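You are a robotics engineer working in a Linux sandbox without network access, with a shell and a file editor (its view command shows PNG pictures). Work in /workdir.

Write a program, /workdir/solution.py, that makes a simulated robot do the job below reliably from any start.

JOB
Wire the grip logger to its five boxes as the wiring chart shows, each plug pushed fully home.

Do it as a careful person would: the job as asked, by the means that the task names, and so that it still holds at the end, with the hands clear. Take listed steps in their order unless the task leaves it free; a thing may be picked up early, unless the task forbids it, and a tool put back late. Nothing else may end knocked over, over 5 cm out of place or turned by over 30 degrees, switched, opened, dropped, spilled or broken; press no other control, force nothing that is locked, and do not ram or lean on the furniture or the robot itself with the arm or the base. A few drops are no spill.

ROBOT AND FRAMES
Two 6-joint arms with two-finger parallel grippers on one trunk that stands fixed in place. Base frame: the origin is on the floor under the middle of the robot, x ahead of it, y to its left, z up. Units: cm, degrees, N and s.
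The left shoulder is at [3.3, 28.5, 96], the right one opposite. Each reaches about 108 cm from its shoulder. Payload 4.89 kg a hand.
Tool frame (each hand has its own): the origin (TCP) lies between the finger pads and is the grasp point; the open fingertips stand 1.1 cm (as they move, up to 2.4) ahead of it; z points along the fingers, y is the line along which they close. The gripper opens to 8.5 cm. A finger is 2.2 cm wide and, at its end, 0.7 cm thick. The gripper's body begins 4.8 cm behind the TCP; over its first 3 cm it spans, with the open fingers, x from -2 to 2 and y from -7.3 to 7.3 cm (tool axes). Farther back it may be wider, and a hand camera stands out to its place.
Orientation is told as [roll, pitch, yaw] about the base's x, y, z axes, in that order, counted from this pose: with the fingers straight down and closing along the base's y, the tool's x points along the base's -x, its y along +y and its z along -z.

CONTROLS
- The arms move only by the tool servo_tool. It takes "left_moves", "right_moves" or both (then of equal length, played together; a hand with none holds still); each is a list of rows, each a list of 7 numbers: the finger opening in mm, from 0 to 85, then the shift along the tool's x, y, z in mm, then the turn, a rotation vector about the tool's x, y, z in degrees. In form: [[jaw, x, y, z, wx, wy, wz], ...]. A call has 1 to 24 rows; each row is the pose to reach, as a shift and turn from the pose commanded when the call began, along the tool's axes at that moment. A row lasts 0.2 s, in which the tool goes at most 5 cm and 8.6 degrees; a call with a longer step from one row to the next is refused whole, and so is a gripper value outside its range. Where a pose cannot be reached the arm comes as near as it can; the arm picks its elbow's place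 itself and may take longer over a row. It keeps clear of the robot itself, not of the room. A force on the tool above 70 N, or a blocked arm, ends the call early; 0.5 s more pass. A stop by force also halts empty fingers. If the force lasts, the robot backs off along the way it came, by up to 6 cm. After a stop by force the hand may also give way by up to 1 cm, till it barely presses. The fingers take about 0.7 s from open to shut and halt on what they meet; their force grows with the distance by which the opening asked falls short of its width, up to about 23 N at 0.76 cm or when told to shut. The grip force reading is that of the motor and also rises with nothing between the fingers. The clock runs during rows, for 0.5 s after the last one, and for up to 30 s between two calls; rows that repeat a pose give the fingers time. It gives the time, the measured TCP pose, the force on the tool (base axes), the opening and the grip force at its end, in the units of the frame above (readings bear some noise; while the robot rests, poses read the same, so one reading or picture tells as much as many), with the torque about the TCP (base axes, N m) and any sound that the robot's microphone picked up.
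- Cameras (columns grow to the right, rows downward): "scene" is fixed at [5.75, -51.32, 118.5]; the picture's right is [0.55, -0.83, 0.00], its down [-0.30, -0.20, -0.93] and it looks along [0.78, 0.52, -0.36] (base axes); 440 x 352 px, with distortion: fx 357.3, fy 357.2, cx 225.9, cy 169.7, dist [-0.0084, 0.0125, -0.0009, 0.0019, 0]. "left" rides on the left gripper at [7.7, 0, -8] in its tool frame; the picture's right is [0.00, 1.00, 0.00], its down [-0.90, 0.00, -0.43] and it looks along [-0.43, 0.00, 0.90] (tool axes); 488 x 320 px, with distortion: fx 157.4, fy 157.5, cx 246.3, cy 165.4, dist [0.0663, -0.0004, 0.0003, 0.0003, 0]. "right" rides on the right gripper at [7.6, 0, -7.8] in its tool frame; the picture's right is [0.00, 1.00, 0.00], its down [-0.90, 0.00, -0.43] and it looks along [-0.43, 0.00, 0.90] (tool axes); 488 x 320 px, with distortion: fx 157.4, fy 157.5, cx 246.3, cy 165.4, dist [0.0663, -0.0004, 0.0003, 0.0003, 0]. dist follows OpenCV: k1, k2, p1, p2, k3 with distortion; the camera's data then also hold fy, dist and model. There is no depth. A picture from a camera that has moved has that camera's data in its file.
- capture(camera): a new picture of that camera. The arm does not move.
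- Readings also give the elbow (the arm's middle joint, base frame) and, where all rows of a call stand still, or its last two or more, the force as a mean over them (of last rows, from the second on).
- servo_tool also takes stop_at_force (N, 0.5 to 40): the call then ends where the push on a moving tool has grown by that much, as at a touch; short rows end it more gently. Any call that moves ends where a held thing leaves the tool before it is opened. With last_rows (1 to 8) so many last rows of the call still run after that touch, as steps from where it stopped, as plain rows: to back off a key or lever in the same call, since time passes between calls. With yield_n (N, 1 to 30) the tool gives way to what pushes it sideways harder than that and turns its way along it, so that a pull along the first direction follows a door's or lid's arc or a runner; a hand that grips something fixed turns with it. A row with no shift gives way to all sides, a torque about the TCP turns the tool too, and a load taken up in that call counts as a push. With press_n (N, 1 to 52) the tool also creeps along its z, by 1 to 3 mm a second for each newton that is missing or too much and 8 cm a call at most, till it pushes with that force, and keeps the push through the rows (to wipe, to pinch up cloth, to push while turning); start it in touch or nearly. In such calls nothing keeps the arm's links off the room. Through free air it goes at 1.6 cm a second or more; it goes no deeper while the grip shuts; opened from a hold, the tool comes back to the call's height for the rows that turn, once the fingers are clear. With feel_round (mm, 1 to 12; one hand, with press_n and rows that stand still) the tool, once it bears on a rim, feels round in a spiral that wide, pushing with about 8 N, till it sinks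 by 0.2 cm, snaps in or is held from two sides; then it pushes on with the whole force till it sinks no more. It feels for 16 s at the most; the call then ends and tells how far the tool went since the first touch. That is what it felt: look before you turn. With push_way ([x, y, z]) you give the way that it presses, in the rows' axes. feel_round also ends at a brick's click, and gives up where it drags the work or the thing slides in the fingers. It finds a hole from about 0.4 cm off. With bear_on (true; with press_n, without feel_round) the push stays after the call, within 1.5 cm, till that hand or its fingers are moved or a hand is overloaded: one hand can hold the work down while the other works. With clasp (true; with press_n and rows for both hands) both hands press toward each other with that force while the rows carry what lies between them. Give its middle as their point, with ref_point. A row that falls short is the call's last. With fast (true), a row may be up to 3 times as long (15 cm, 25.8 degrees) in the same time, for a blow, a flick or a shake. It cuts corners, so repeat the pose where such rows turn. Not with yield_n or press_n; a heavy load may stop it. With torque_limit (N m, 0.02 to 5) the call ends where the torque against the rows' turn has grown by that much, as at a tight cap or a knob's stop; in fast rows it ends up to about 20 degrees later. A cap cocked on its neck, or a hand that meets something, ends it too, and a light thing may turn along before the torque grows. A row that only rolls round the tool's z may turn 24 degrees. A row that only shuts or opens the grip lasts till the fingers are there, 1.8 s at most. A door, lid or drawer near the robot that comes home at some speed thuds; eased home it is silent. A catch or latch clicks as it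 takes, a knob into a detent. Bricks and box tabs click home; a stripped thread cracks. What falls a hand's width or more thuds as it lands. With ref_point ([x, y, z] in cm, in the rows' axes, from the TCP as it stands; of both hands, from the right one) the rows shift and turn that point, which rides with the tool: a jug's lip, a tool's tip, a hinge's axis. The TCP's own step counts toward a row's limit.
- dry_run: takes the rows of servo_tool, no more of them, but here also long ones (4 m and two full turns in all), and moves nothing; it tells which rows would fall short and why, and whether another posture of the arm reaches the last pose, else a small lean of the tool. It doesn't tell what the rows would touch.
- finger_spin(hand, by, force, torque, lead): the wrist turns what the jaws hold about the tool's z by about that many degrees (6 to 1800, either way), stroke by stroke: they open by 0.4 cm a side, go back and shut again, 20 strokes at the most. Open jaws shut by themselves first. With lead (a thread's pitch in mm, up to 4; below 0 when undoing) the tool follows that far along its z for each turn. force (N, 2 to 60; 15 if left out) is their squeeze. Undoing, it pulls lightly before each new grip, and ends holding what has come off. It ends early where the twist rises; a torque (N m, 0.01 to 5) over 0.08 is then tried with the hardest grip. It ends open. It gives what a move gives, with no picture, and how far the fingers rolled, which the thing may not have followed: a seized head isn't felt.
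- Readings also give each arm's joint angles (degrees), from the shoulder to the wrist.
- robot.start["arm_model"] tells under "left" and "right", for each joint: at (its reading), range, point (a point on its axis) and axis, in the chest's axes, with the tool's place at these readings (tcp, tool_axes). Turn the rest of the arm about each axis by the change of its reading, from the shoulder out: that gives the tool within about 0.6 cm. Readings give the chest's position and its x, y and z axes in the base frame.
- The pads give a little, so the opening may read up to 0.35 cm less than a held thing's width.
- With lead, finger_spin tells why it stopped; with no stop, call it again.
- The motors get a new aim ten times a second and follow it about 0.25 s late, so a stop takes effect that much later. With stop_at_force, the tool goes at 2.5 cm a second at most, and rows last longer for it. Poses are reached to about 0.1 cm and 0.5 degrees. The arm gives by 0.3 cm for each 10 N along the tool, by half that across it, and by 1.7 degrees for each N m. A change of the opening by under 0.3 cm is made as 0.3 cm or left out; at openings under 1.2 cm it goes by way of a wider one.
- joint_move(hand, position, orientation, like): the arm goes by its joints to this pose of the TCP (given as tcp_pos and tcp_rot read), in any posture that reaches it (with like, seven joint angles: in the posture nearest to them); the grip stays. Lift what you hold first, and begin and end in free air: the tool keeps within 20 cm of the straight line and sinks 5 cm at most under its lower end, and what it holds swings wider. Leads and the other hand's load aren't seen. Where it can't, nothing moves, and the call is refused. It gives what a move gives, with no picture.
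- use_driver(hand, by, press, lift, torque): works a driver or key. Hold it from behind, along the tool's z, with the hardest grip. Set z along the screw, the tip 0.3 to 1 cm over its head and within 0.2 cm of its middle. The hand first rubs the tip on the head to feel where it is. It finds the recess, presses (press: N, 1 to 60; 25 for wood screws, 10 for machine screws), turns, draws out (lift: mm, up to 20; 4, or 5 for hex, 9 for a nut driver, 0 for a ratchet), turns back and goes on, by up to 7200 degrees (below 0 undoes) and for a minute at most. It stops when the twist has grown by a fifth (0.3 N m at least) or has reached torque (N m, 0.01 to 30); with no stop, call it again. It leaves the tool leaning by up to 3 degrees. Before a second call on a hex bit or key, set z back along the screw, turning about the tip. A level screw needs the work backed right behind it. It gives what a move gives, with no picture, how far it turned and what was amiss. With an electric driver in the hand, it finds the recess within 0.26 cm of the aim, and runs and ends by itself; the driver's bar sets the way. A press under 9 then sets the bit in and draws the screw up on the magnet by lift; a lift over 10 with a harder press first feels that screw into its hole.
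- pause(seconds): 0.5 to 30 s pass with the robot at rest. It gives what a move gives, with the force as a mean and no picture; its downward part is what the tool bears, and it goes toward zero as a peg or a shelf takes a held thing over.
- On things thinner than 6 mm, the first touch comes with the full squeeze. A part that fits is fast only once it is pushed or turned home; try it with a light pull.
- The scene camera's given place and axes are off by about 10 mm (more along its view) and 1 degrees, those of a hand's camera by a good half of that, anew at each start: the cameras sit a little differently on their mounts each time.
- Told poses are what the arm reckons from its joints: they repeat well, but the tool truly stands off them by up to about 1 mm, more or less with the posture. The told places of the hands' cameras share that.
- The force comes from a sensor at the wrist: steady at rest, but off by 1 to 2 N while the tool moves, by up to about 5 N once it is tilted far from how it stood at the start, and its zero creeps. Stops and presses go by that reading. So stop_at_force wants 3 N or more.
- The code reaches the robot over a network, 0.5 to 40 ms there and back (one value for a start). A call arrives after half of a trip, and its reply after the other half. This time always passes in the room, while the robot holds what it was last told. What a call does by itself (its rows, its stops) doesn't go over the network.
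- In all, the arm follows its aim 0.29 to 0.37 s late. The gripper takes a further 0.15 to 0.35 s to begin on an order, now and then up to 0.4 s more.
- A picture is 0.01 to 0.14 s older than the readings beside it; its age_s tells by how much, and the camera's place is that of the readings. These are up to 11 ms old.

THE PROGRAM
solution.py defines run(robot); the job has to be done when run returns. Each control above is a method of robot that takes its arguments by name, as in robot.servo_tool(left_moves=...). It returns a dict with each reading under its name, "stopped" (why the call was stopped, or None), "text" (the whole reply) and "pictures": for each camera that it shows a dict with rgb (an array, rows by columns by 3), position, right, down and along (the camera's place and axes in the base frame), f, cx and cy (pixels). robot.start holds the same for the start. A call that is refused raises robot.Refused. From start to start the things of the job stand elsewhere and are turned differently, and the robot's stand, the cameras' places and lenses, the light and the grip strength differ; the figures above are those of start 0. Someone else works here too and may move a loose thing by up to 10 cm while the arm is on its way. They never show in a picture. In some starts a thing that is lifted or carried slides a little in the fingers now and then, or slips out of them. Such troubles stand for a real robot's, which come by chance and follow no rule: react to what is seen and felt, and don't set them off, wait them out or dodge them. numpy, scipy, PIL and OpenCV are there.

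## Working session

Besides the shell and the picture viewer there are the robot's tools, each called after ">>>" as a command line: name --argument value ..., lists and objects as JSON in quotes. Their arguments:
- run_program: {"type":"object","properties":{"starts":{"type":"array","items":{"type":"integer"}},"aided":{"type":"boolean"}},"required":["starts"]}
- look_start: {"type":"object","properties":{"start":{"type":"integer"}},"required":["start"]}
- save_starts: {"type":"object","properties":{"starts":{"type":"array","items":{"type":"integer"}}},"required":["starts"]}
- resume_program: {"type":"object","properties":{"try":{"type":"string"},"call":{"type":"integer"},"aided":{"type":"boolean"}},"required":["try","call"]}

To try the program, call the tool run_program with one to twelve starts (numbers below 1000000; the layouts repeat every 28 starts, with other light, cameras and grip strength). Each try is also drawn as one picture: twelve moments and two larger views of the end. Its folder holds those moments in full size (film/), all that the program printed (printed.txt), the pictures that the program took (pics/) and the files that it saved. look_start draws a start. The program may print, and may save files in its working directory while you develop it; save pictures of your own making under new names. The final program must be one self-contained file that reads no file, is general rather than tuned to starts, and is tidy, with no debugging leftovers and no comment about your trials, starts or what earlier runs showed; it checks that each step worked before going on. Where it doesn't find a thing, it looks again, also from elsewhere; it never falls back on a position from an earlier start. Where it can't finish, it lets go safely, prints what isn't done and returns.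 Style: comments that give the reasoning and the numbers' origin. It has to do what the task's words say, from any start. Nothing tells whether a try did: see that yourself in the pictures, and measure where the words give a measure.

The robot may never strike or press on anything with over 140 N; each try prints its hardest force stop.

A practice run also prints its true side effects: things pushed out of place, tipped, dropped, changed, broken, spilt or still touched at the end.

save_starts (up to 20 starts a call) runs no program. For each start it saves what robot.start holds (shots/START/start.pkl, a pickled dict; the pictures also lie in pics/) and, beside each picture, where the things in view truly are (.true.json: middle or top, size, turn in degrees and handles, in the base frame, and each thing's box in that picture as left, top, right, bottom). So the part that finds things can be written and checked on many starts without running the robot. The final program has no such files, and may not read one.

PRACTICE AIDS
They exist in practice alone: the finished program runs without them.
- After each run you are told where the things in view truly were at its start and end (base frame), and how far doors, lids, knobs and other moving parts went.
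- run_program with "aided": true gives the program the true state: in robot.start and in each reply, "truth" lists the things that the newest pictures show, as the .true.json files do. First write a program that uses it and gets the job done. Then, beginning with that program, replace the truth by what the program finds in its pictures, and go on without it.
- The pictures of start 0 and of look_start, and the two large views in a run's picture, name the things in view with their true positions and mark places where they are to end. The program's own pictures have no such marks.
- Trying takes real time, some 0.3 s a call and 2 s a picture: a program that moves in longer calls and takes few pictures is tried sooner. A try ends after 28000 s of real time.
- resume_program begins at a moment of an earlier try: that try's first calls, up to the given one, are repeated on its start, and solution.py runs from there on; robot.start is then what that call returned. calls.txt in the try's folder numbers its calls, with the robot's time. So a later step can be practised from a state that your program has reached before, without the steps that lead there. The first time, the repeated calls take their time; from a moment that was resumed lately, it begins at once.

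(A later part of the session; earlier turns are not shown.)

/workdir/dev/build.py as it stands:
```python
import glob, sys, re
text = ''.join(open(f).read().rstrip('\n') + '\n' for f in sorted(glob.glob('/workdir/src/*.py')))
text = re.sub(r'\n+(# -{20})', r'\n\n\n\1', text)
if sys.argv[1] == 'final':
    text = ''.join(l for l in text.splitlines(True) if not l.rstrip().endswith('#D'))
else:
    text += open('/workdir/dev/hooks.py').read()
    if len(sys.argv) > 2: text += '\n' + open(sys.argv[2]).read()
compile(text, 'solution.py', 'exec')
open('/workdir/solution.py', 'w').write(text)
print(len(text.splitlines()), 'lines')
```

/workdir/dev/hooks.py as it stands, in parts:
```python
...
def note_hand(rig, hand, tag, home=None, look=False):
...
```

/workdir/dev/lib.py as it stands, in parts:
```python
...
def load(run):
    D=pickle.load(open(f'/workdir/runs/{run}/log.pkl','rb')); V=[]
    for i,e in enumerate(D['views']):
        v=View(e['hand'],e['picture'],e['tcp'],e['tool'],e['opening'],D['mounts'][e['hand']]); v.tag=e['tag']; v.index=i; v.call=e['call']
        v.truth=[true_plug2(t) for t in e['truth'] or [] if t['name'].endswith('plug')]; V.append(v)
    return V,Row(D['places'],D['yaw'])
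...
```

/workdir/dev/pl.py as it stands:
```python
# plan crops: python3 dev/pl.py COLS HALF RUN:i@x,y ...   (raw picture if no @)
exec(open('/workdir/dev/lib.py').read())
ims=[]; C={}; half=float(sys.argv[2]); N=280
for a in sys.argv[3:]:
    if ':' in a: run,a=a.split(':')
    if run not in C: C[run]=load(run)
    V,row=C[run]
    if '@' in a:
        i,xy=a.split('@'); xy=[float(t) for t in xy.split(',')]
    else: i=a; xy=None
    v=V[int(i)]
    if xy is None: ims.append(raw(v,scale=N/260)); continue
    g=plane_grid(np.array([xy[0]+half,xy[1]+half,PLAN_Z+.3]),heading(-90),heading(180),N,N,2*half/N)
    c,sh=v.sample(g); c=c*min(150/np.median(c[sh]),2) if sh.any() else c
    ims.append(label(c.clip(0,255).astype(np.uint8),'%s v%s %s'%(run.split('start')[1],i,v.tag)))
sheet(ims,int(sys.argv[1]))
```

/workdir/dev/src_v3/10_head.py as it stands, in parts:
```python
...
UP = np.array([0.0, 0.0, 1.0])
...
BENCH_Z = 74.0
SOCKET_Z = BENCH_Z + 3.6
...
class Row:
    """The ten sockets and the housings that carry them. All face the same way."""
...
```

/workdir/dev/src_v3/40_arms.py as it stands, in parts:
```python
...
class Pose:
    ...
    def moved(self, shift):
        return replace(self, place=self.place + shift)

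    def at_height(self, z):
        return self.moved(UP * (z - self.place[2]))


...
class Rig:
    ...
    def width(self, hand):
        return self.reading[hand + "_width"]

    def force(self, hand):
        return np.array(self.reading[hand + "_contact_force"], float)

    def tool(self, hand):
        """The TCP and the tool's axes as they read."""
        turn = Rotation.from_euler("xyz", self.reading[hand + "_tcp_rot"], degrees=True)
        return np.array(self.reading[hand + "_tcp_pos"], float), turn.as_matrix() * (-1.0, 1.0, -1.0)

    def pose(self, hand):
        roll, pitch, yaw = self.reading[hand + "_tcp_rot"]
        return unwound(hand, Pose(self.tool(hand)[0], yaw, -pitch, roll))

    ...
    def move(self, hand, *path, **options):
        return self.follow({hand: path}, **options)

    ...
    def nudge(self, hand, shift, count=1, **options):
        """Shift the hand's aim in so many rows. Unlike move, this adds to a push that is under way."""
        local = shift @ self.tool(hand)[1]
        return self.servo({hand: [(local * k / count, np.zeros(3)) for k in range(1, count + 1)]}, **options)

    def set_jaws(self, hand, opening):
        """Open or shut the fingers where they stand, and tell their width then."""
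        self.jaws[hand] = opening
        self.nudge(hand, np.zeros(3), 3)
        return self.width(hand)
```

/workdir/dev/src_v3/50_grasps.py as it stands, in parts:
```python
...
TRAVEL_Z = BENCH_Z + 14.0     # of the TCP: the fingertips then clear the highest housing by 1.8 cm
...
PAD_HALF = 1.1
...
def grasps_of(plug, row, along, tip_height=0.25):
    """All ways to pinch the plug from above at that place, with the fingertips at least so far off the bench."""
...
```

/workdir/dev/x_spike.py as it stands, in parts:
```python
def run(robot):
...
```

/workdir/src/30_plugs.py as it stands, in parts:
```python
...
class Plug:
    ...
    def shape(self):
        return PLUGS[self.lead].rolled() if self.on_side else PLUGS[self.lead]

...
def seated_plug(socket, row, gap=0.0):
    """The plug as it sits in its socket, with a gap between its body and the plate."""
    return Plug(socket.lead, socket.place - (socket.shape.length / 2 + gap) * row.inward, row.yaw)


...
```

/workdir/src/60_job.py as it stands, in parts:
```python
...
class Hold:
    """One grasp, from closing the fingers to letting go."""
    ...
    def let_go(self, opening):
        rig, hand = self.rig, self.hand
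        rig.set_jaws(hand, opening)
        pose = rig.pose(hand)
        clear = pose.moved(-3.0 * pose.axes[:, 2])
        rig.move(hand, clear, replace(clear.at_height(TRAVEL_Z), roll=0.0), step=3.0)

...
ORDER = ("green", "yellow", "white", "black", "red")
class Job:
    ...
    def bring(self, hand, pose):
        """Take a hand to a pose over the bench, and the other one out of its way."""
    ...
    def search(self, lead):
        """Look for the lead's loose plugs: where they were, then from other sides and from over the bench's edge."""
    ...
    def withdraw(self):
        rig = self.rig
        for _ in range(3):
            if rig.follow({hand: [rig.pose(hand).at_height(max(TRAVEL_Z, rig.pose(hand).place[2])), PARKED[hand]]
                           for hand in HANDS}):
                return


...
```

View /workdir/view/a.png

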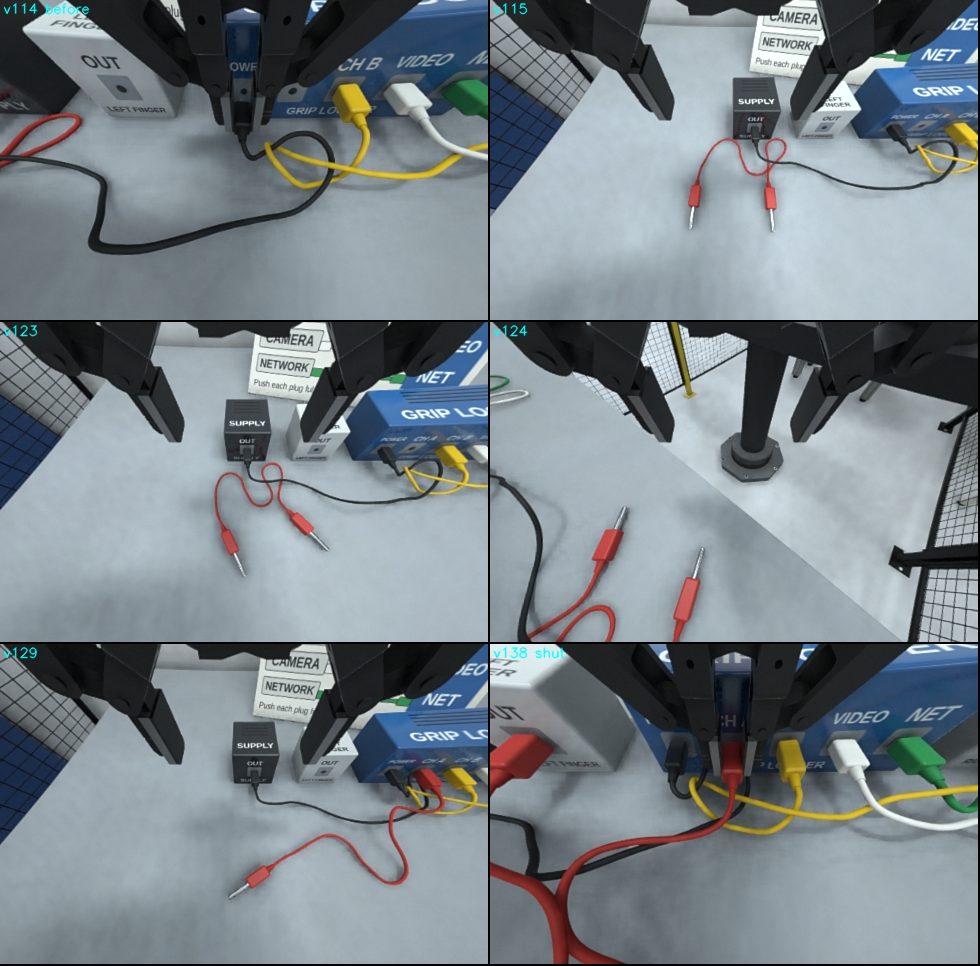

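```bash
cd /workdir && grep -h " gap " runs/0*/dev.txt | wc -l; grep -c " gap " runs/0*/dev.txt | grep -v ":0" | tr '\n' ' '; python3 - <<'E'
import glob,re,numpy as np,collections
D=collections.defaultdict(list)
for f in sorted(glob.glob('/workdir/runs/01*/dev.txt')):
    for l in open(f):
        m=re.search(r' gap (.*) v(\d+) m([-\d.]+) short ([-\d.]+) aside ([-\d.]+) true \[(.*)\]',l)
        if m: D[m.group(1)].append((float(m.group(3)),float(m.group(4)),float(m.group(5)),float(m.group(6).split()[0])))
for k,v in D.items():
    v=np.array(v); print(k,len(v),'match',np.percentile(v[:,0],[0,10,50]).round(2),'short',np.percentile(v[:,1],[0,10,50,90,100]).round(2),'true',np.percentile(v[:,3],[0,50,90,100]).round(2))
E
cat src/20_view.py
```

```text
252
runs/011_start0/dev.txt:20 runs/011_start1/dev.txt:10 runs/011_start2/dev.txt:10 runs/011_start5/dev.txt:28 runs/012_start15/dev.txt:32 runs/012_start19/dev.txt:10 runs/012_start20/dev.txt:10 runs/012_start3/dev.txt:10 runs/012_start5/dev.txt:10 runs/012_start6/dev.txt:10 runs/012_start9/dev.txt:10 runs/013_start10/dev.txt:10 runs/013_start11/dev.txt:10 runs/013_start12/dev.txt:10 runs/013_start13/dev.txt:10 runs/013_start14/dev.txt:10 runs/013_start15/dev.txt:10 runs/013_start7/dev.txt:10 runs/013_start8/dev.txt:20 runs/014_start28/dev.txt:1 runs/017_start52/dev.txt:1 LEFT FINGER 26 match [0.5  0.51 0.56] short [-0.21 -0.12 -0.04  0.18  0.2 ] true [-0.08 -0.02  0.02  0.09]
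POWER 26 match [0.21 0.25 0.3 ] short [-0.16 -0.14  0.01  0.2   0.27] true [-0.09 -0.05  0.    0.1 ]
CH A 26 match [0.47 0.5  0.59] short [-0.13 -0.11 -0.    0.12  0.27] true [-0.82 -0.03 -0.    0.07]
CH B 26 match [0.57 0.6  0.63] short [-0.09 -0.    0.04  0.19  0.24] true [-0.07 -0.02 -0.    0.05]
VIDEO 20 match [0.31 0.57 0.65] short [-0.04 -0.02  0.11  0.25  1.16] true [-0.09  0.02  0.11  0.3 ]
NET 26 match [0.43 0.51 0.61] short [-0.04 -0.02  0.08  0.17  0.7 ] true [-0.11  0.03  0.06  0.48]
RIGHT FINGER 25 match [0.47 0.57 0.59] short [-0.07 -0.06  0.06  0.24  0.33] true [-0.09 -0.03 -0.    0.01]
CAMERA 22 match [0.49 0.58 0.64] short [-0.07 -0.03  0.05  0.23  0.36] true [-0.16 -0.02  0.03  0.06]
NETWORK 26 match [0.52 0.54 0.58] short [-0.16 -0.08  0.    0.22  0.52] true [-0.1  -0.03  0.08  0.11]
SUPPLY 25 match [0.32 0.33 0.35] short [-0.12 -0.03  0.03  0.2   0.24] true [-0.09  0.    0.12  0.21]

# ------------------------------------------------------------------ pictures

def fingertip(opening):
    """How far the fingertips stand ahead of the TCP: 1.1 open, 2.4 shut, on a 5.7 cm link."""
    return math.sqrt(5.7 ** 2 - (opening / 2 - 0.57) ** 2) - 3.3


class View:
    """A picture of a hand's camera, with the pose of that hand."""

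    def __init__(self, hand, picture, tcp, tool, opening, mount):
        self.hand, self.tcp, self.tool, self.opening = hand, tcp, tool, opening
        self.rgb = np.asarray(picture["rgb"], np.float32)
        self.told_eye = np.array(picture["position"], float)
        told = np.column_stack([picture["right"], picture["down"], picture["along"]])
        self.told_axes = Rotation.from_matrix(told).as_matrix()
        self.focus = np.array([picture["f"], picture.get("fy", picture["f"])])
        self.centre = np.array([picture["cx"], picture["cy"]])
        self.dist = np.array(picture.get("dist", np.zeros(5)), float)
        self.set_mount(mount)

    def set_mount(self, mount):
        """mount: the camera's true shift (cm) and turn (degrees) in its told axes."""
        self.eye = self.told_eye + self.told_axes @ mount[:3]
        self.axes = self.told_axes @ Rotation.from_rotvec(mount[3:], degrees=True).as_matrix()

    def project(self, points):
        """Pixels of points, by OpenCV's lens model; far outside for points behind the camera."""
        local = (points - self.eye) @ self.axes
        depth = np.maximum(local[..., 2], 1e-3)
        x, y = np.clip(local[..., 0] / depth, -3, 3), np.clip(local[..., 1] / depth, -3, 3)
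        k1, k2, p1, p2, k3 = self.dist
        r2 = np.minimum(x * x + y * y, 4.0)
        gain = 1 + r2 * (k1 + r2 * (k2 + r2 * k3))
        u = x * gain + 2 * p1 * x * y + p2 * (r2 + 2 * x * x)
        v = y * gain + 2 * p2 * x * y + p1 * (r2 + 2 * y * y)
        return np.stack([u, v], -1) * self.focus + self.centre

    def sample(self, grid):
        """The colours at a grid of points, and whether the picture shows each of them."""
        pixels = self.project(grid).astype(np.float32)
        rows, columns = self.rgb.shape[:2]
        inside = ((pixels >= 1) & (pixels <= (columns - 2, rows - 2))).all(-1)
        colours = cv2.remap(self.rgb, pixels, None, cv2.INTER_CUBIC, borderMode=cv2.BORDER_REPLICATE)
        return np.maximum(colours, 0.0), inside & ~self.behind_fingers(grid)

    def behind_fingers(self, points):
        """Whether the gripper may be in the line of sight to each point."""
        eye = (self.eye - self.tcp) @ self.tool
        way = (points - self.eye) @ self.tool
        run = np.maximum(-way[..., 0], 1e-3)

        def crossing(x):
            share = (eye[0] - x) / run
            return np.abs(eye[1] + share * way[..., 1]), eye[2] + share * way[..., 2]

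        tip, half = fingertip(self.opening), self.opening / 2
        near_y, near_z = crossing(1.3)
        far_y, far_z = crossing(-1.4)
        past_tips = near_z > tip + 0.25
        between = (far_y < half - 0.15) & (near_z > -4.5)
        # The pad's outer side slopes away for 2.5 cm; above that the links spread quickly.
        above = tip - near_z
        outside = near_y > half + 1.2 + 0.45 * above + 2.2 * np.maximum(above - 2.0, 0.0)
        return ~(past_tips | between | outside)


def plane_grid(origin, across, down, columns, rows, step):
    """Points of a plane, laid out like a picture's pixels."""
    v, u = np.mgrid[0:rows, 0:columns]
    return origin + step * (u[..., None] * across + v[..., None] * down)


# ------------------------------------------------------------------ finding the sockets

FACE_STEP = 0.08      # cm per sample of a housing's front, a little finer than a pixel there
HOLE_HALF = 13        # samples; the pattern then stays within the 2.4 cm plate round a hole


def hole_pattern(shape):
    """A dark hole, a little wider than its pin, on an even plate."""
    size = 2 * HOLE_HALF + 1
    x, y = (np.mgrid[0:4 * size, 0:4 * size][::-1] - 2 * size + 0.5) * FACE_STEP / 4
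    a, b = shape.pin_width / 2 + 0.07, shape.pin_height / 2 + 0.07
    hole = np.hypot(x, y) < a if shape.round else (np.abs(x) < a) & (np.abs(y) < b)
    hole = cv2.resize(hole.astype(np.float32), (size, size), interpolation=cv2.INTER_AREA)
    return 1.0 - cv2.GaussianBlur(hole, (0, 0), 1.3)


def hole_scores(view, middle, yaw, shape, reach_y, reach_z):
    """How like a hole the front looks round a place, so many samples to each side and up and down."""
    across, a, b = heading(yaw - 90.0), reach_y + HOLE_HALF, reach_z + HOLE_HALF
    grid = plane_grid(middle - FACE_STEP * (a * across - b * UP), across, -UP,
                      2 * a + 1, 2 * b + 1, FACE_STEP)
    colours, shown = view.sample(grid)
    grey, pattern = colours.mean(-1), hole_pattern(shape)
    score = cv2.matchTemplate(grey, pattern, cv2.TM_CCOEFF_NORMED)
    inner = (slice(HOLE_HALF, -HOLE_HALF),) * 2
    whole = cv2.erode(shown.astype(np.uint8), np.ones(pattern.shape, np.uint8))[inner] > 0
    # Grain on an even face may look like a hole too, but is far too faint for one.
    dark = cv2.blur(grey, (5, 5))[inner] < 0.9 * cv2.blur(grey, pattern.shape)[inner]
    return np.where(whole & dark, score, 0.0)


def find_row(views):
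    """The row's place, to about a centimetre, from the whole pattern of holes; None if unsure."""
    reach = int(70 / FACE_STEP)
    ys = (reach - np.arange(2 * reach + 1)) * FACE_STEP
    middle = np.array([ROW_X, 0.0, SOCKET_Z])
    profiles = {}
    for shape in set(PLUGS.values()):
        # The uncorrected cameras put a hole up to 1.5 cm too high or low and 0.6 cm aside.
        best = np.max([hole_scores(v, middle, 0.0, shape, reach, 20).max(0) for v in views], axis=0)
        profiles[shape] = ndimage.uniform_filter1d(
            ndimage.maximum_filter1d(ramp(best, 0.7, 0.9), 13), 9)
    votes = sum(np.interp(-(ys + offset), -ys, profiles[PLUGS[lead]], 0.0, 0.0)
                for _, lead, offset in CHART)
    y = ys[votes.argmax()]
    if votes.max() < 5.5 or votes.max() < votes[np.abs(ys - y) > 2.5].max() + 1.0:
        return None
    return Row([middle + (0.0, y + offset, 0.0) for _, _, offset in CHART])


def see_hole(view, socket, yaw, reach):
    """The pixel of a socket's hole if it shows within so many samples of its expected place."""
    score = hole_scores(view, socket.place, yaw, socket.shape, reach, reach)
    v, u = np.unravel_index(score.argmax(), score.shape)
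    if not (0 < u < 2 * reach and 0 < v < 2 * reach) or score[v - 1:v + 2, u - 1:u + 2].min() < 0.6:
        return None
    if score[v, u] < 0.86:    # lettering reaches 0.8, clear holes 0.9 and more
        return None

    def peak(a, b, c):
        return 0.5 * (a - c) / min(a - 2 * b + c, -1e-6)

    right, down = u + peak(*score[v, u - 1:u + 2]) - reach, v + peak(*score[v - 1:v + 2, u]) - reach
    return view.project(socket.place + FACE_STEP * (right * heading(yaw - 90.0) - down * UP))


def adjust(views, row):
    """Fit both camera mounts and all sockets to the holes in the views (bundle adjustment).

    Returns the row, the mounts, and for each hand the number of holes that agree with the fit.
    """
    offsets = np.array([offset for _, _, offset in CHART])
    # Spread of a mount's shift and turn, as the robot's description gives them.
    mount_spread = np.tile([0.5, 0.5, 0.9, 0.6, 0.6, 0.6], 2)
    pixel_spread = 0.25

    def unpack(values):
        mounts = dict(zip(HANDS, values[:12].reshape(2, 6)))
        x, y, yaw = values[12:15]
        places = (x, y, SOCKET_Z) + offsets[:, None] * heading(yaw + 90.0) + values[15:].reshape(-1, 3)
        for view in views:
            view.set_mount(mounts[view.hand])
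        return mounts, places, yaw

    def misses(values):
        places = unpack(values)[1]
        return [views[i].project(places[seen]) - pixels for i, seen, pixels in sightings]

    def residuals(values):
        # A socket is held loosely to the row's pattern, so that a hidden one has a place too.
        return np.concatenate([values[:12] / mount_spread, values[14:15] / 3.0, values[15:] / 0.06]
                              + [miss.ravel() / pixel_spread for miss in misses(values)])

    values = np.concatenate([np.zeros(12), row.middle[:2], np.zeros(1 + 3 * len(CHART))])
    mounts = unpack(values)[0]
    agreeing = dict.fromkeys(HANDS, 0)
    for reach in (20, 8, 5):
        sightings = []
        for i, view in enumerate(views):
            found = {j: see_hole(view, s, row.yaw, reach) for j, s in enumerate(row.sockets)}
            seen = [j for j in found if found[j] is not None]
            if seen:
                sightings.append((i, seen, np.array([found[j] for j in seen])))
        if not sightings:
            return row, mounts, agreeing
        values = least_squares(residuals, values, loss="soft_l1", f_scale=1.5, max_nfev=40).x
        mounts, places, yaw = unpack(values)
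        row = Row(places, yaw)
    for (i, _, _), miss in zip(sightings, misses(values)):
        agreeing[views[i].hand] += int((np.linalg.norm(miss, axis=1) < 0.7).sum())
    return row, mounts, agreeing
```

```bash
cd /workdir && python3 - <<'E'
import glob,re,numpy as np,collections
for f in sorted(glob.glob('/workdir/runs/01[1-3]*/dev.txt')):
    v=[]
    for l in open(f):
        m=re.search(r' gap (.*) v(\d+) m([-\d.]+) short ([-\d.]+) aside ([-\d.]+) true (.*)',l)
        if m:
            t=m.group(6); t=float(t.strip('[] ').split()[0]) if '[' in t else np.nan
            v.append((m.group(1),int(m.group(2)),float(m.group(4)),t))
    if v: print(f.split('/')[-2].ljust(12),' '.join('%5.2f%s'%(s,'*' if t>.2 else ' ') for n,i,s,t in v[-10:]), v[-10][1])
E
```

```text
011_start0    0.21   0.20   0.26   0.08   0.17   0.15   0.16   0.16   0.12   0.16  92
011_start1    0.01  -0.12   0.10   0.12   0.16   0.13   0.70*  0.33   0.16   0.01  70
011_start2    0.18   0.16   0.18   0.09   0.21   0.22*  0.11   0.26   0.36   0.07  84
011_start5    0.06   0.24   0.20   0.16   0.09   0.14   0.18   0.16   0.18   0.24  169
012_start15  -0.03  -0.05  -0.01  -0.10  -0.16  -0.12  -0.00  -0.04  -0.05  -0.07  316
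012_start19  -0.00   0.02  -0.09  -0.00   0.09   0.08  -0.01  -0.00  -0.01   0.52  127
012_start20   0.14   0.02   0.07   0.05   0.24   0.14   0.06   0.07  -0.00   0.44  92
012_start3    0.05  -0.06  -0.06   0.03   0.14  -0.04   0.05  -0.06  -0.03  -0.16  191
012_start5    0.16   0.07   0.01  -0.01   0.04   0.11   0.16   0.21   0.03  -0.06  119
012_start6    0.04  -0.07   0.10   0.15   0.05   0.02   0.05   0.06   0.07   0.08  102
012_start9    0.03  -0.08  -0.03  -0.03  -0.01  -0.02   0.06  -0.07   0.14  -0.08  93
013_start10   0.04  -0.02   0.04  -0.13  -0.04   0.01  -0.02  -0.06  -0.07  -0.08  92
013_start11   0.21   0.00   0.01  -0.02   0.01   0.11   0.10  -0.01   0.26  -0.01  86
013_start12   0.01  -0.08   0.15   0.02   0.08   0.15   0.16   0.10   0.06   0.01  93
013_start13  -0.12  -0.11  -0.16  -0.10   0.02   0.06  -0.02  -0.01  -0.02  -0.05  86
013_start14  -0.03  -0.19   0.05   0.00   0.06  -0.01   0.15  -0.04  -0.03   0.05  96
013_start15   0.00  -0.07  -0.09  -0.09   0.01   0.16   0.02   0.07   0.03   0.01  104
013_start7   -0.08  -0.21  -0.06  -0.06  -0.09  -0.04   0.03  -0.07   0.04  -0.07  92
013_start8    0.08  -0.01  -0.06  -0.09  -0.00   0.09   0.15   0.28   0.00  -0.03  110
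```

```bash
cd /workdir && python3 - <<'E'
import glob,pickle,re,numpy as np
np.set_printoptions(precision=2,suppress=True,linewidth=200)
for f in sorted(glob.glob('/workdir/runs/01[347]*/log.pkl')):
    D=pickle.load(open(f,'rb')); P=np.array(D['places'])
    L=open(f.replace('log.pkl','dev.txt')).read().split('\n'); last=None; out=[]
    for l in L:
        m=re.search(r' push ([-\d.]+)',l)
        if m: last=float(m.group(1))
        if 'SEATED' in l: out.append(last)
    print(f.split('/')[-2].ljust(12),(P[[0,4,9],0]-86.5),np.array(out[:10]))
E
```

```text
013_start10  [-0.02 -0.05 -0.1 ] [-0.05 -0.02  0.03  0.04 -0.03  0.01 -0.07 -0.09 -0.06 -0.12]
013_start11  [ 0.04 -0.01 -0.05] [ 0.12 -0.01 -0.06 -0.02 -0.02 -0.08 -0.   -0.01 -0.04 -0.05]
013_start12  [ 0.03 -0.06 -0.13] [-0.07  0.    0.05  0.03  0.11  0.02  0.17  0.05 -0.06  0.06]
013_start13  [-0.07 -0.07 -0.1 ] [-0.13 -0.07 -0.01 -0.03 -0.09 -0.03  0.01  0.06  0.13 -0.07]
013_start14  [ 0.14  0.04 -0.04] [ 0.16  0.13  0.23  0.05  0.32  0.23  0.19  0.16 -0.06 -0.  ]
013_start15  [-0.01 -0.04 -0.04] [ 0.09 -0.    0.02 -0.01  0.1   0.07  0.06  0.08  0.02 -0.01]
013_start7   [-0.02 -0.   -0.01] [ 0.14  0.09  0.01  0.15  0.16  0.12 -0.04 -0.03 -0.06  0.04]
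013_start8   [ 0.05 -0.01 -0.08] [-0.03 -0.01  0.13  0.01 -0.18 -0.07 -0.22  0.23  0.09 -0.04]
014_start16  [ 0.09 -0.05  0.04] [ 0.01  0.11  0.13 -0.09  0.04  0.02  0.18 -0.15 -0.12 -0.09]
014_start17  [0.09 0.01 0.02] [-0.02  0.01 -0.07 -0.07 -0.08 -0.13 -0.    0.04 -0.02 -0.07]
014_start18  [-0.   -0.07 -0.09] [-0.07  0.01  0.   -0.03 -0.04  0.01 -0.    0.03  0.02  0.09]
014_start21  [ 0.1  -0.   -0.07] [ 0.08  0.28 -0.    0.18  0.04 -0.17  0.19  0.08  0.15 -0.04]
014_start22  [ 0.01 -0.02 -0.05] [ 0.07  0.13  0.21 -0.08  0.07  0.09 -0.14 -0.09 -0.05 -0.04]
014_start23  [-0.1  -0.1  -0.04] [ 0.01  0.09 -0.    0.12 -0.12 -0.13 -0.05 -0.12  0.02 -0.14]
014_start24  [ 0.01 -0.04 -0.08] [-0.04  0.04  0.03 -0.03  0.18  0.01  0.01 -0.04 -0.11 -0.01]
014_start25  [ 0.01 -0.07 -0.14] [-0.02 -0.11 -0.14 -0.14 -0.15 -0.09  0.   -0.17  0.03 -0.05]
014_start26  [-0.04 -0.13 -0.12] [ 0.08 -0.03  0.07 -0.11 -0.2  -0.01 -0.04 -0.04 -0.01 -0.21]
014_start27  [-0.07 -0.12 -0.15] [ 0.04  0.01  0.04  0.07  0.12  0.06 -0.01  0.1  -0.14 -0.04]
014_start28  [ 0.13 -0.01 -0.17] [-0.17 -0.17 -0.05 -0.23 -0.14 -0.05  0.08 -0.05 -0.08 -0.31]
014_start4   [ 0.04  0.02 -0.06] [ 0.15  0.09  0.2   0.05  0.13  0.12  0.18 -0.17 -0.   -0.1 ]
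017_start29  [ 0.04 -0.03 -0.11] [-0.26  0.02  0.15  0.07 -0.11 -0.03  0.17  0.01  0.06  0.18]
017_start30  [ 0.12 -0.02 -0.14] [-0.12 -0.05 -0.02 -0.01 -0.23  0.01  0.01 -0.07  0.08 -0.21]
017_start31  [ 0.05  0.   -0.03] [ 0.03 -0.29 -0.12  0.03 -0.06  0.11 -0.04 -0.16  0.23  0.02]
017_start32  [0.1  0.01 0.05] [ 0.18  0.07  0.1  -0.21  0.14  0.06  0.08 -0.17 -0.01 -0.27]
017_start44  [ 0.09 -0.06 -0.1 ] [-0.02 -0.05 -0.05 -0.06 -0.18 -0.    0.24 -0.04 -0.03 -0.06]
017_start47  [ 0.   -0.06 -0.14] [-0.12 -0.15 -0.22 -0.16 -0.2  -0.12 -0.01 -0.12 -0.04 -0.16]
017_start49  [ 0.06 -0.02 -0.07] [-0.11 -0.01 -0.06 -0.03 -0.09 -0.04 -0.05  0.02 -0.02 -0.18]
017_start51  [ 0.04 -0.01 -0.05] [ 0.03  0.   -0.08 -0.05  0.07  0.06  0.12 -0.02  0.08 -0.05]
017_start52  [-0.01 -0.04 -0.04] [-0.08 -0.09 -0.02 -0.08 -0.02 -0.05 -0.07 -0.02 -0.09  0.07]
017_start56  [-0.03 -0.07 -0.12] [-0.08 -0.06 -0.09 -0.28 -0.07 -0.17 -0.12 -0.29 -0.11 -0.03]
```

```bash
cd /workdir && cat > dev/mkx.py <<'E'
# python3 dev/mkx.py RUN extra.py -> build with the row of that run known as PLACES, YAW, MOUNTS
import pickle,sys,subprocess,numpy as np
D=pickle.load(open(f'/workdir/runs/{sys.argv[1]}/log.pkl','rb'))
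t='PLACES=np.array(%r)\nYAW=%r\nMOUNTS={k:np.array(v) for k,v in %r.items()}\n'%(np.array(D['places']).tolist(),float(D['yaw']),{k:v.tolist() for k,v in D['mounts'].items()})
t+='''
def _job(robot, filled=None):
    job = Job(robot); job.row = Row(PLACES, YAW); job.rig.mounts = MOUNTS; job.order = list(ORDER)
    for s in job.row.sockets: s.filled = filled is None or s.name in filled
    return job
'''
open('/tmp/x.py','w').write(t+open(sys.argv[2]).read())
subprocess.run(['python3','/workdir/dev/build.py','dev','/tmp/x.py'])
E
cat > dev/x_rear.py <<'E'
def _run(robot):
    job = _job(robot); rig, row = job.rig, job.row
    for socket in row.sockets:
        socket.filled = False
        plug = seated_plug(socket, row); shape = plug.shape
        along = -shape.length / 2 - PAD_HALF - 0.8
        grasps = [g for g in grasps_of(plug, row, along, SOCKET_Z - BENCH_Z - 0.55) if not g.backwards and g.lean >= 0]
        g = min(grasps, key=lambda g: g.cost + g.lean / 3)
        hand = g.hand
        rig.jaws[hand] = 2.4
        job.bring(hand, g.pose.at_height(TRAVEL_Z))
        ok = rig.move(hand, g.pose.moved(4 * UP)) and rig.move(hand, g.pose, step=0.5, stop_at_force=12.0)
        w = rig.set_jaws(hand, 0.95); F0 = rig.force(hand); out = []
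        for _ in range(8):
            p = (F0 - rig.force(hand)) @ row.inward
            out.append('%.2f/%.0f' % (0.8 - (rig.tool(hand)[0] - g.pose.place) @ row.inward, p))
            if p > 21.5: break
            s = (24 - p) / 31; rig.nudge(hand, s * row.inward, math.ceil(abs(s) / .35) or 1)
        print(socket.name, hand, g.lean, ok, 'w', w, rig.width(hand), F0, *out, rig.force(hand) - F0)
        note_hand(rig, hand, 'rear', look=True)
        rig.nudge(hand, -1.2 * row.inward, 3)
        Hold(rig, row, g).let_go(2.4)
        socket.filled = True
    job.withdraw()
E
python3 dev/mkx.py 017_start31 dev/x_rear.py
```

```text
1728 lines
```

>>> resume_program --try "017_start31" --call 594 --aided true

```text
start 31: the program ran to its end; ended at 1253 s after 114 calls; force stops 1, the hardest at 336 N; side effects: none; picture: runs/019_start31/film.png
truly, at the start (base frame, cm): black lead middle [79.2, 12.7, 74.7]; black plug middle [71.4, 4.6, 74.6], turned 84.0 degrees; black plug middle [72.4, 15.9, 74.7], turned 86.0 degrees; red lead middle [82.6, 35.4, 74.3]; red plug middle [74.0, 32.7, 74.7], turned 88.0 degrees; red plug middle [74.4, 44.1, 74.7], turned 88.0 degrees; yellow lead middle [84.5, 2.3, 76.2]; yellow plug middle [81.6, -4.5, 74.7], turned 103.0 degrees; yellow plug middle [79.0, 6.6, 74.8], turned 103.0 degrees; white lead middle [75.4, -28.8, 74.2]; white plug middle [69.9, -36.9, 74.5], turned 111.0 degrees; white plug middle [65.9, -26.3, 74.5], turned 111.0 degrees; green lead middle [79.9, -15.8, 74.3]; green plug middle [71.2, -19.9, 74.6], turned 61.0 degrees; green plug middle [76.7, -10.0, 74.6], turned 61.0 degrees
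truly, at the end (base frame, cm): black lead middle [77.3, 18.3, 75.4]; black plug middle [74.3, 6.2, 74.6], turned -129.0 degrees; yellow lead middle [78.3, -1.9, 76.1]; yellow plug middle [85.9, -15.5, 77.6], turned -91.0 degrees; yellow plug middle [85.9, 3.0, 77.6], turned 97.0 degrees; white lead middle [77.2, -13.6, 75.5]; white plug middle [85.1, -1.4, 77.6], turned -90.0 degrees; green lead middle [78.3, -20.5, 75.8]; green plug middle [85.2, -5.8, 77.6], turned -90.0 degrees
SUPPLY left 0.0 True w 1.0 1.0 [-0.8 -0.4  1. ] 0.81/0 0.21/6 0.16/21 0.16/27 [-26.6   0.2   4.8]
LEFT FINGER left 0.0 True w 1.0 1.0 [-0.9 -0.8  0.4] 0.76/0 -0.04/0 -0.84/-0 -1.57/-0 -2.39/0 -2.71/16 -2.72/25 [-25.    4.6   3.7]
POWER left 0.0 True w 1.0 1.0 [-0.7  0.1  0. ] 0.85/0 0.08/1 -0.74/-0 -1.48/0 -2.13/6 -2.17/28 [-27.5   3.    4.3]
CH A left 0.0 True w 0.95 0.95 [-0.8  0.8  1.4] 0.85/0 0.07/1 -0.68/-0 -1.45/1 -2.18/0 -2.57/11 -2.61/31 [-30.6   5.8   1. ]
CH B left 0.0 True w 1.0 1.05 [-1.5  0.4  0.6] 0.85/0 0.23/4 0.14/22 [-22.4   0.6   3.9]
VIDEO right 0.0 True w 0.95 0.95 [ 0.3  0.2 -0.4] 0.80/0 0.21/5 0.18/24 [-24.2  -3.9   4.3]
NET right 0.0 True w 0.95 0.95 [-1.4 -0.1  0.1] 0.81/0 0.29/7 0.15/23 [-22.6  -3.1   4.9]
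RIGHT FINGER right 0.0 True w 1.07 0.93 [-2.  -1.9  0.6] 0.79/0 0.21/6 0.08/20 0.06/23 [-22.8  -1.6   2.3]
CAMERA right 0.0 True w 0.95 0.95 [0.1 0.3 0.7] 0.87/0 0.16/5 0.11/23 [-23.1  -3.3   2.8]
NETWORK right 0.0 True w 0.93 0.93 [ 0.  -0.3  0.8] 0.77/0 0.16/5 0.11/22 [-22.5  -1.4   2.3]
```

```bash
cd /workdir && export OMP_NUM_THREADS=1 OPENBLAS_NUM_THREADS=1 && cat runs/019_start31/dev.txt | cut -c1-200; python3 dev/pl.py 4 8 019_start31:0 1 2 3 4 5 6 7
```

```text
 1106 c8     rear [82.69 34.57 79.46] F [-27.4  -0.2   5.8] w 1.0   v0 TRUE black [85.22 34.5  77.6 ] off [ 2.54 -0.06 -1.86] dyaw 0 pitch 0
 1125 c22     rear [85.15 22.69 79.43] F [-25.9   3.8   4.1] w 1.0   v1
 1142 c35     rear [85.01 11.88 79.44] F [-28.2   3.1   4.3] w 1.0   v2
 1160 c49     rear [85.02  7.48 79.34] F [-31.4   6.6   2.4] w 0.95   v3 TRUE yellow [85.05  3.49 77.6 ] off [ 0.03 -3.99 -1.74] dyaw -33 pitch 0
 1174 c59     rear [82.26  3.08 79.39] F [-23.9   1.    4.5] w 1.05   v4 TRUE yellow [86.77  3.22 77.58] off [ 4.51  0.18 -1.81] dyaw -166 pitch 1
 1191 c69     rear [82.62 -1.31 79.4 ] F [-23.9  -3.7   3.9] w 0.95   v5 TRUE white [85.25 -1.4  77.6 ] off [ 2.63 -0.1  -1.8 ] dyaw -0 pitch 1
 1204 c79     rear [82.63 -5.6  79.49] F [-24.   -3.2   5. ] w 0.95   v6 TRUE green [85.25 -5.8  77.6 ] off [ 2.62 -0.19 -1.89] dyaw -1 pitch 1
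 1220 c90     rear [ 82.26 -15.36  79.35] F [-24.8  -3.5   2.9] w 0.93   v7 TRUE yellow [ 85.   -15.48  77.6 ] off [ 2.74 -0.11 -1.75] dyaw -1 pitch 0
 1233 c100     rear [ 82.67 -25.37  79.39] F [-23.   -3.    3.5] w 0.95   v8 TRUE white [ 85.15 -25.5   77.6 ] off [ 2.48 -0.14 -1.79] dyaw -0 pitch 1
 1246 c110     rear [ 82.66 -35.4   79.43] F [-22.5  -1.7   3.1] w 0.93   v9 TRUE green [ 85.15 -35.5   77.6 ] off [ 2.49 -0.09 -1.83] dyaw 0 pitch 1
```

View /workdir/view/a.png

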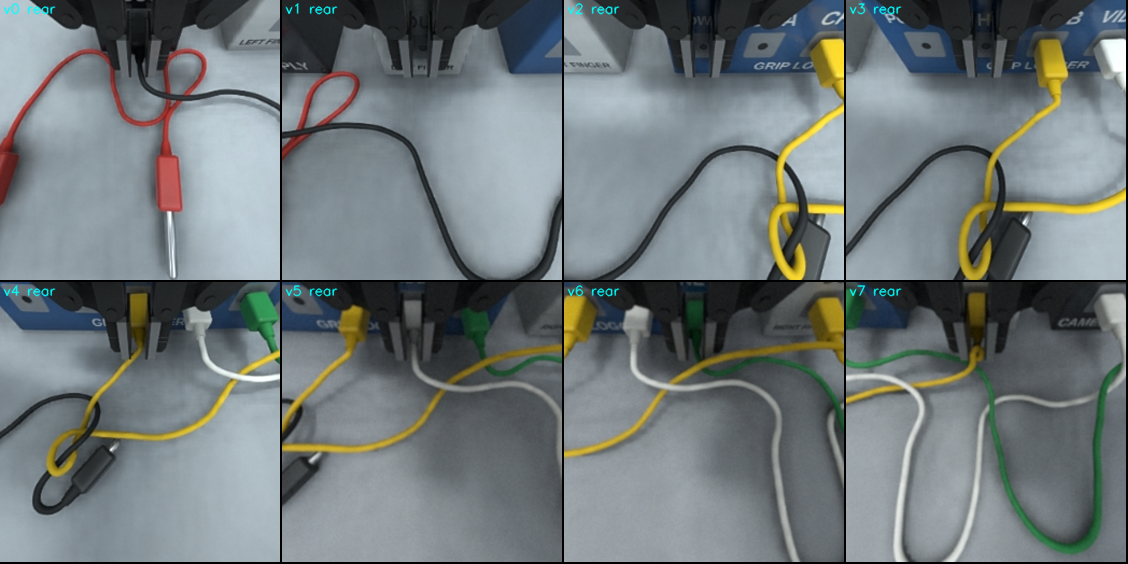

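```bash
cd /workdir && cp -r src dev/src_v4 && cat dev/ed.py dev/story.py dev/mock.py
```

```text
def edit(p):
    global s,path
    if globals().get('path'): open(path,'w').write(s)
    path=p
    if p: s=open(p).read()
def rep(a,b):
    global s
    assert s.count(a)==1,(s.count(a),a); s=s.replace(a,b)
def between(a,b,new):
    global s
    i=s.index(a); j=s.index(b,i) if b else len(s); s=s[:i]+new+s[j:]
import sys,re,glob
# one line per attempt
runs=[r.split('/')[-1] for a in sys.argv[1:] for r in sorted(glob.glob('/workdir/runs/'+a+'*'))]
for run in runs:
    print('==',run); cur=''; gaps=''
    for l in open('/workdir/runs/'+run+'/dev.txt'):
        l=re.sub(r'\s+',' ',l.strip()).replace('[ ','[').replace(' ]',']'); w=l.split(' ')
        if len(w)<3: continue
        k=w[2]; v=re.search(r' (v\d+)',l); v=v.group(1) if v else ''
        off=re.search(r'off \[(\S+) (\S+) (\S+)\] dyaw (\S+) pitch (\S+)',l)
        odd=off and (abs(float(off[4]))>3 or abs(float(off[5]))>2); off='(%.1f%s)'%(float(off[1]),' y%s p%s'%(off[4],off[5]) if odd else '') if off else ''
        F=re.search(r'F \[(\S+) (\S+) (\S+)\] w (\S+)',l)
        if k=='TASK':
            if cur: print(cur)
            m=re.search(r'TASK (\w+) \[(\S+) (\S+) \S+\] (.*)',l); cur='%s %s %s(%.0f,%.0f) %s:'%(w[0],w[1],m[1][0],float(m[2]),float(m[3]),m[4].replace('FINGER','F'))
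        elif k=='stock': last=v
        elif k=='measure':
            m=re.search(r'n(\d) m(\S+)/\S+ p(\S+) l(\S+)( S)?(?: \| true p(\S+) d \[(\S+) (\S+) (\S+)\] y(\S+))?',l)
            if m[1]!='3' or float(m[3]) or float(m[4]) or m[5] or (m[6] and (abs(float(m[6]))>2 or abs(float(m[9]))>.15 or abs(float(m[10]))>8)): cur+=' <n%s m%s p%s l%.1f%s%s>'%(m[1],m[2],m[3],float(m[4]),m[5] or '',' t%s dz%.1f y%s'%(m[6],float(m[9]),m[10]) if m[6] else '')
        elif k=='pick':
            a,b=' '.join(w[3:]).split('|'); cur+=' '+last+' '+a.replace('yaw','').replace(' t6','').strip()+(' {%s}'%' '.join(x.split(':')[1] for x in b.split()) if ':0' not in b.split()[0] else '')
        elif k=='down' and float(F[3])>4: cur+=' downF%s'%F[3]
        elif k=='shut': cur+=' w%s%s'%(F[4],off)
        elif k=='before': cur+=' b%s'%off
        elif k=='push': cur+=' P%s/%.0f'%(w[3],float(w[4]))
        elif k=='pull': cur+=' %.0fN'%float(w[4])
        elif k=='lay': m=re.search(r'\[(\S+) (\S+) \S+\] (\S+) (\S+)',l); cur+=' lay(%.0f,%.0f,%s%s)'%(float(m[1]),float(m[2]),m[3],' roll'+m[4] if float(m[4]) else '')
        elif k=='gap':
            m=re.search(r'gap (.*) v\d+ m(\S+) short (\S+) aside (\S+) true (.*)',l); t=m[5].strip('[').split(' ')[0]
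            cur+=('\n  gaps' if 'gaps' not in cur else '')+' %s:%s/%s/%s'%(m[1][:2]+m[1][-1],m[2],m[3],t)
        elif k=='STOP': cur+=' STOP:'+l.split(':',1)[-1][:22]
        elif k=='SEATED': cur+=' OK'
        elif k=='TEXT' and 'thud' in l: cur+=' thud'
        elif k.isupper() and k!='TEXT': cur+=' '+k+(' '+v if v else '')
        elif k in ('Traceback','File') or 'Error' in l: print(l)
    print(cur)
# kinematic stand-in: real pictures for the survey, true plug list afterwards
import sys, pickle, os, random
os.makedirs('/tmp/mock', exist_ok=True); os.chdir('/tmp/mock'); open('dev.txt', 'w').close()
exec(compile(open('/workdir/solution.py').read(), 'solution.py', 'exec'))
import json
s = int(sys.argv[1]); fail = float(sys.argv[2]) if len(sys.argv) > 2 else 0; random.seed(s)
T = {}
for c in ('scene', 'left', 'right'):
    for t in json.load(open(f'/workdir/shots/{s}/pics/000_{c}.true.json'))['things']:
        if 'plug' in t['name']: T[tuple(t['centre'])] = _true(t)
S = []; P = list(T.values()); y0 = (-2, -12, -7, 3)[s % 4]
class Mock:
    Refused = RuntimeError
    def __init__(m):
        m.start = pickle.load(open(f'/workdir/shots/{s}/start.pkl', 'rb')); m.r = {k: v for k, v in m.start.items()}; m.held = {}; m.lag = {}; m.stuck = {}
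        m.R = {h: np.diag([-1., 1, -1]) for h in HANDS}
    def servo_tool(m, **kw):
        m.r = dict(m.r); m.r['stopped'] = None; m.r['text'] = ''
        for h in HANDS:
            rows = kw.get(h + '_moves')
            if not rows: continue
            assert 1 <= len(rows) <= 24, len(rows)
            a = np.vstack([np.zeros(7), rows]); assert (a[:, 0] >= 0).all() and (a[:, 0] <= 85).all()
            assert np.linalg.norm(np.diff(a[:, 1:4], axis=0), axis=1).max() <= 50
            Q = Rotation.from_rotvec(a[:, 4:], degrees=True); d = np.degrees((Q[:-1].inv() * Q[1:]).magnitude()); assert d.max() <= 8.6, d
            assert np.linalg.norm(np.diff(a[:, 4:], axis=0), axis=1).max() <= 9.5, a
            p = np.array(m.r[h + '_tcp_pos']) + m.R[h] @ a[-1, 1:4] / 10; m.R[h] = m.R[h] @ Q[-1].as_matrix()
            F = np.zeros(3); p = p + m.lag.get(h, 0); m.lag[h] = 0
            if h in m.held and p[2] < 81 and p[0] > 82:
                q, off, _ = m.held[h]; lim = 86.5 - q.shape.length / 2 - off[0]
                if p[0] > lim or (m.stuck.get(h) and p[0] > lim - .3):
                    m.stuck[h] = 1; F[0] = -(p[0] - lim) * 31; m.lag[h] = np.array([p[0] - lim, 0, 0]); p[0] = lim
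            else: m.stuck[h] = 0
            m.r[h + '_contact_force'] = list(F)
            m.r[h + '_tcp_pos'] = list(p); e = Rotation.from_matrix(m.R[h] * (-1, 1, -1)).as_euler('xyz', degrees=True); m.r[h + '_tcp_rot'] = list(e)
            jaw = a[-1, 0] / 10
            if jaw < .1 and h not in m.held:
                q = [q for q in P + S if np.linalg.norm(q.centre - p) < 3.9]
                if q and random.random() >= fail: m.held[h] = (q[0], (q[0].centre - p) @ frame(e[2]), 180 * round(wrap(q[0].yaw - e[2]) / 180)); (P if q[0] in P else S).remove(q[0])
            if h in m.held:
                q, off, turn = m.held[h]; q.centre = p + frame(e[2]) @ off; q.yaw = wrap(e[2] + turn)
                if jaw > q.shape.width or random.random() < fail / 6:
                    del m.held[h]
                    if q.centre[0] < 84 or jaw < .1: q.centre[2] = 74 + q.shape.height / 2; q.centre[0] = min(q.centre[0], 80); P.append(q)
                    else: S.append(q)
                else: jaw = q.shape.width
            m.r[h + '_width'] = jaw; m.r['clock'] += .2 * len(rows) + .5
        return m.r
    def capture(m, camera):
        h = camera; p = dict(m.start['pictures'][h]); R = m.R[h]
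        p.update(position=np.array(m.r[h + '_tcp_pos']) + R @ CAMERA_AT, right=R @ (0, 1, 0), down=R @ (-.9, 0, -.43), along=R @ (-.43, 0, .9))
        p['rgb'] = p['rgb'] * 0 + 120
        return dict(pictures={h: p})
ROW = lambda: Row([np.array([86.5, y0 + o, 77.6]) for _, _, o in CHART])
find_row = lambda views: ROW()
adjust = lambda views, row: (row, dict.fromkeys(HANDS, np.zeros(6)), dict.fromkeys(HANDS, 30))
Plan.find_plugs = lambda plan, lead: [Plug(q.lead, q.centre.copy(), q.yaw) for q in P if q.lead == lead and plan.slant(q.centre[:2]) < 1.2]
Fitter.measure = lambda f, p: (setattr(f, 'last', 0), replace(p, pitch=random.choice([0, 0, -12, 6]) if fail else 0))[1]
Plan.cord_pieces = lambda plan, lead: [(q.centre - 5 * heading(q.yaw), q.yaw) for q in P if q.lead == lead]
Plan.clutter = lambda plan, points, plug: np.zeros(points.shape[:-1])
Plan.gap = lambda plan, s, row: (setattr(plan, 'last', (1, 0, 0)), 0.0 if random.random() >= fail else None)[1]
if os.path.exists('/workdir/dev/mock_extra.py'): exec(open('/workdir/dev/mock_extra.py').read())
run(Mock()); print('clock', _S['rig'].reading['clock'], 'calls', _S['n'], 'views', len(_LOG))
```

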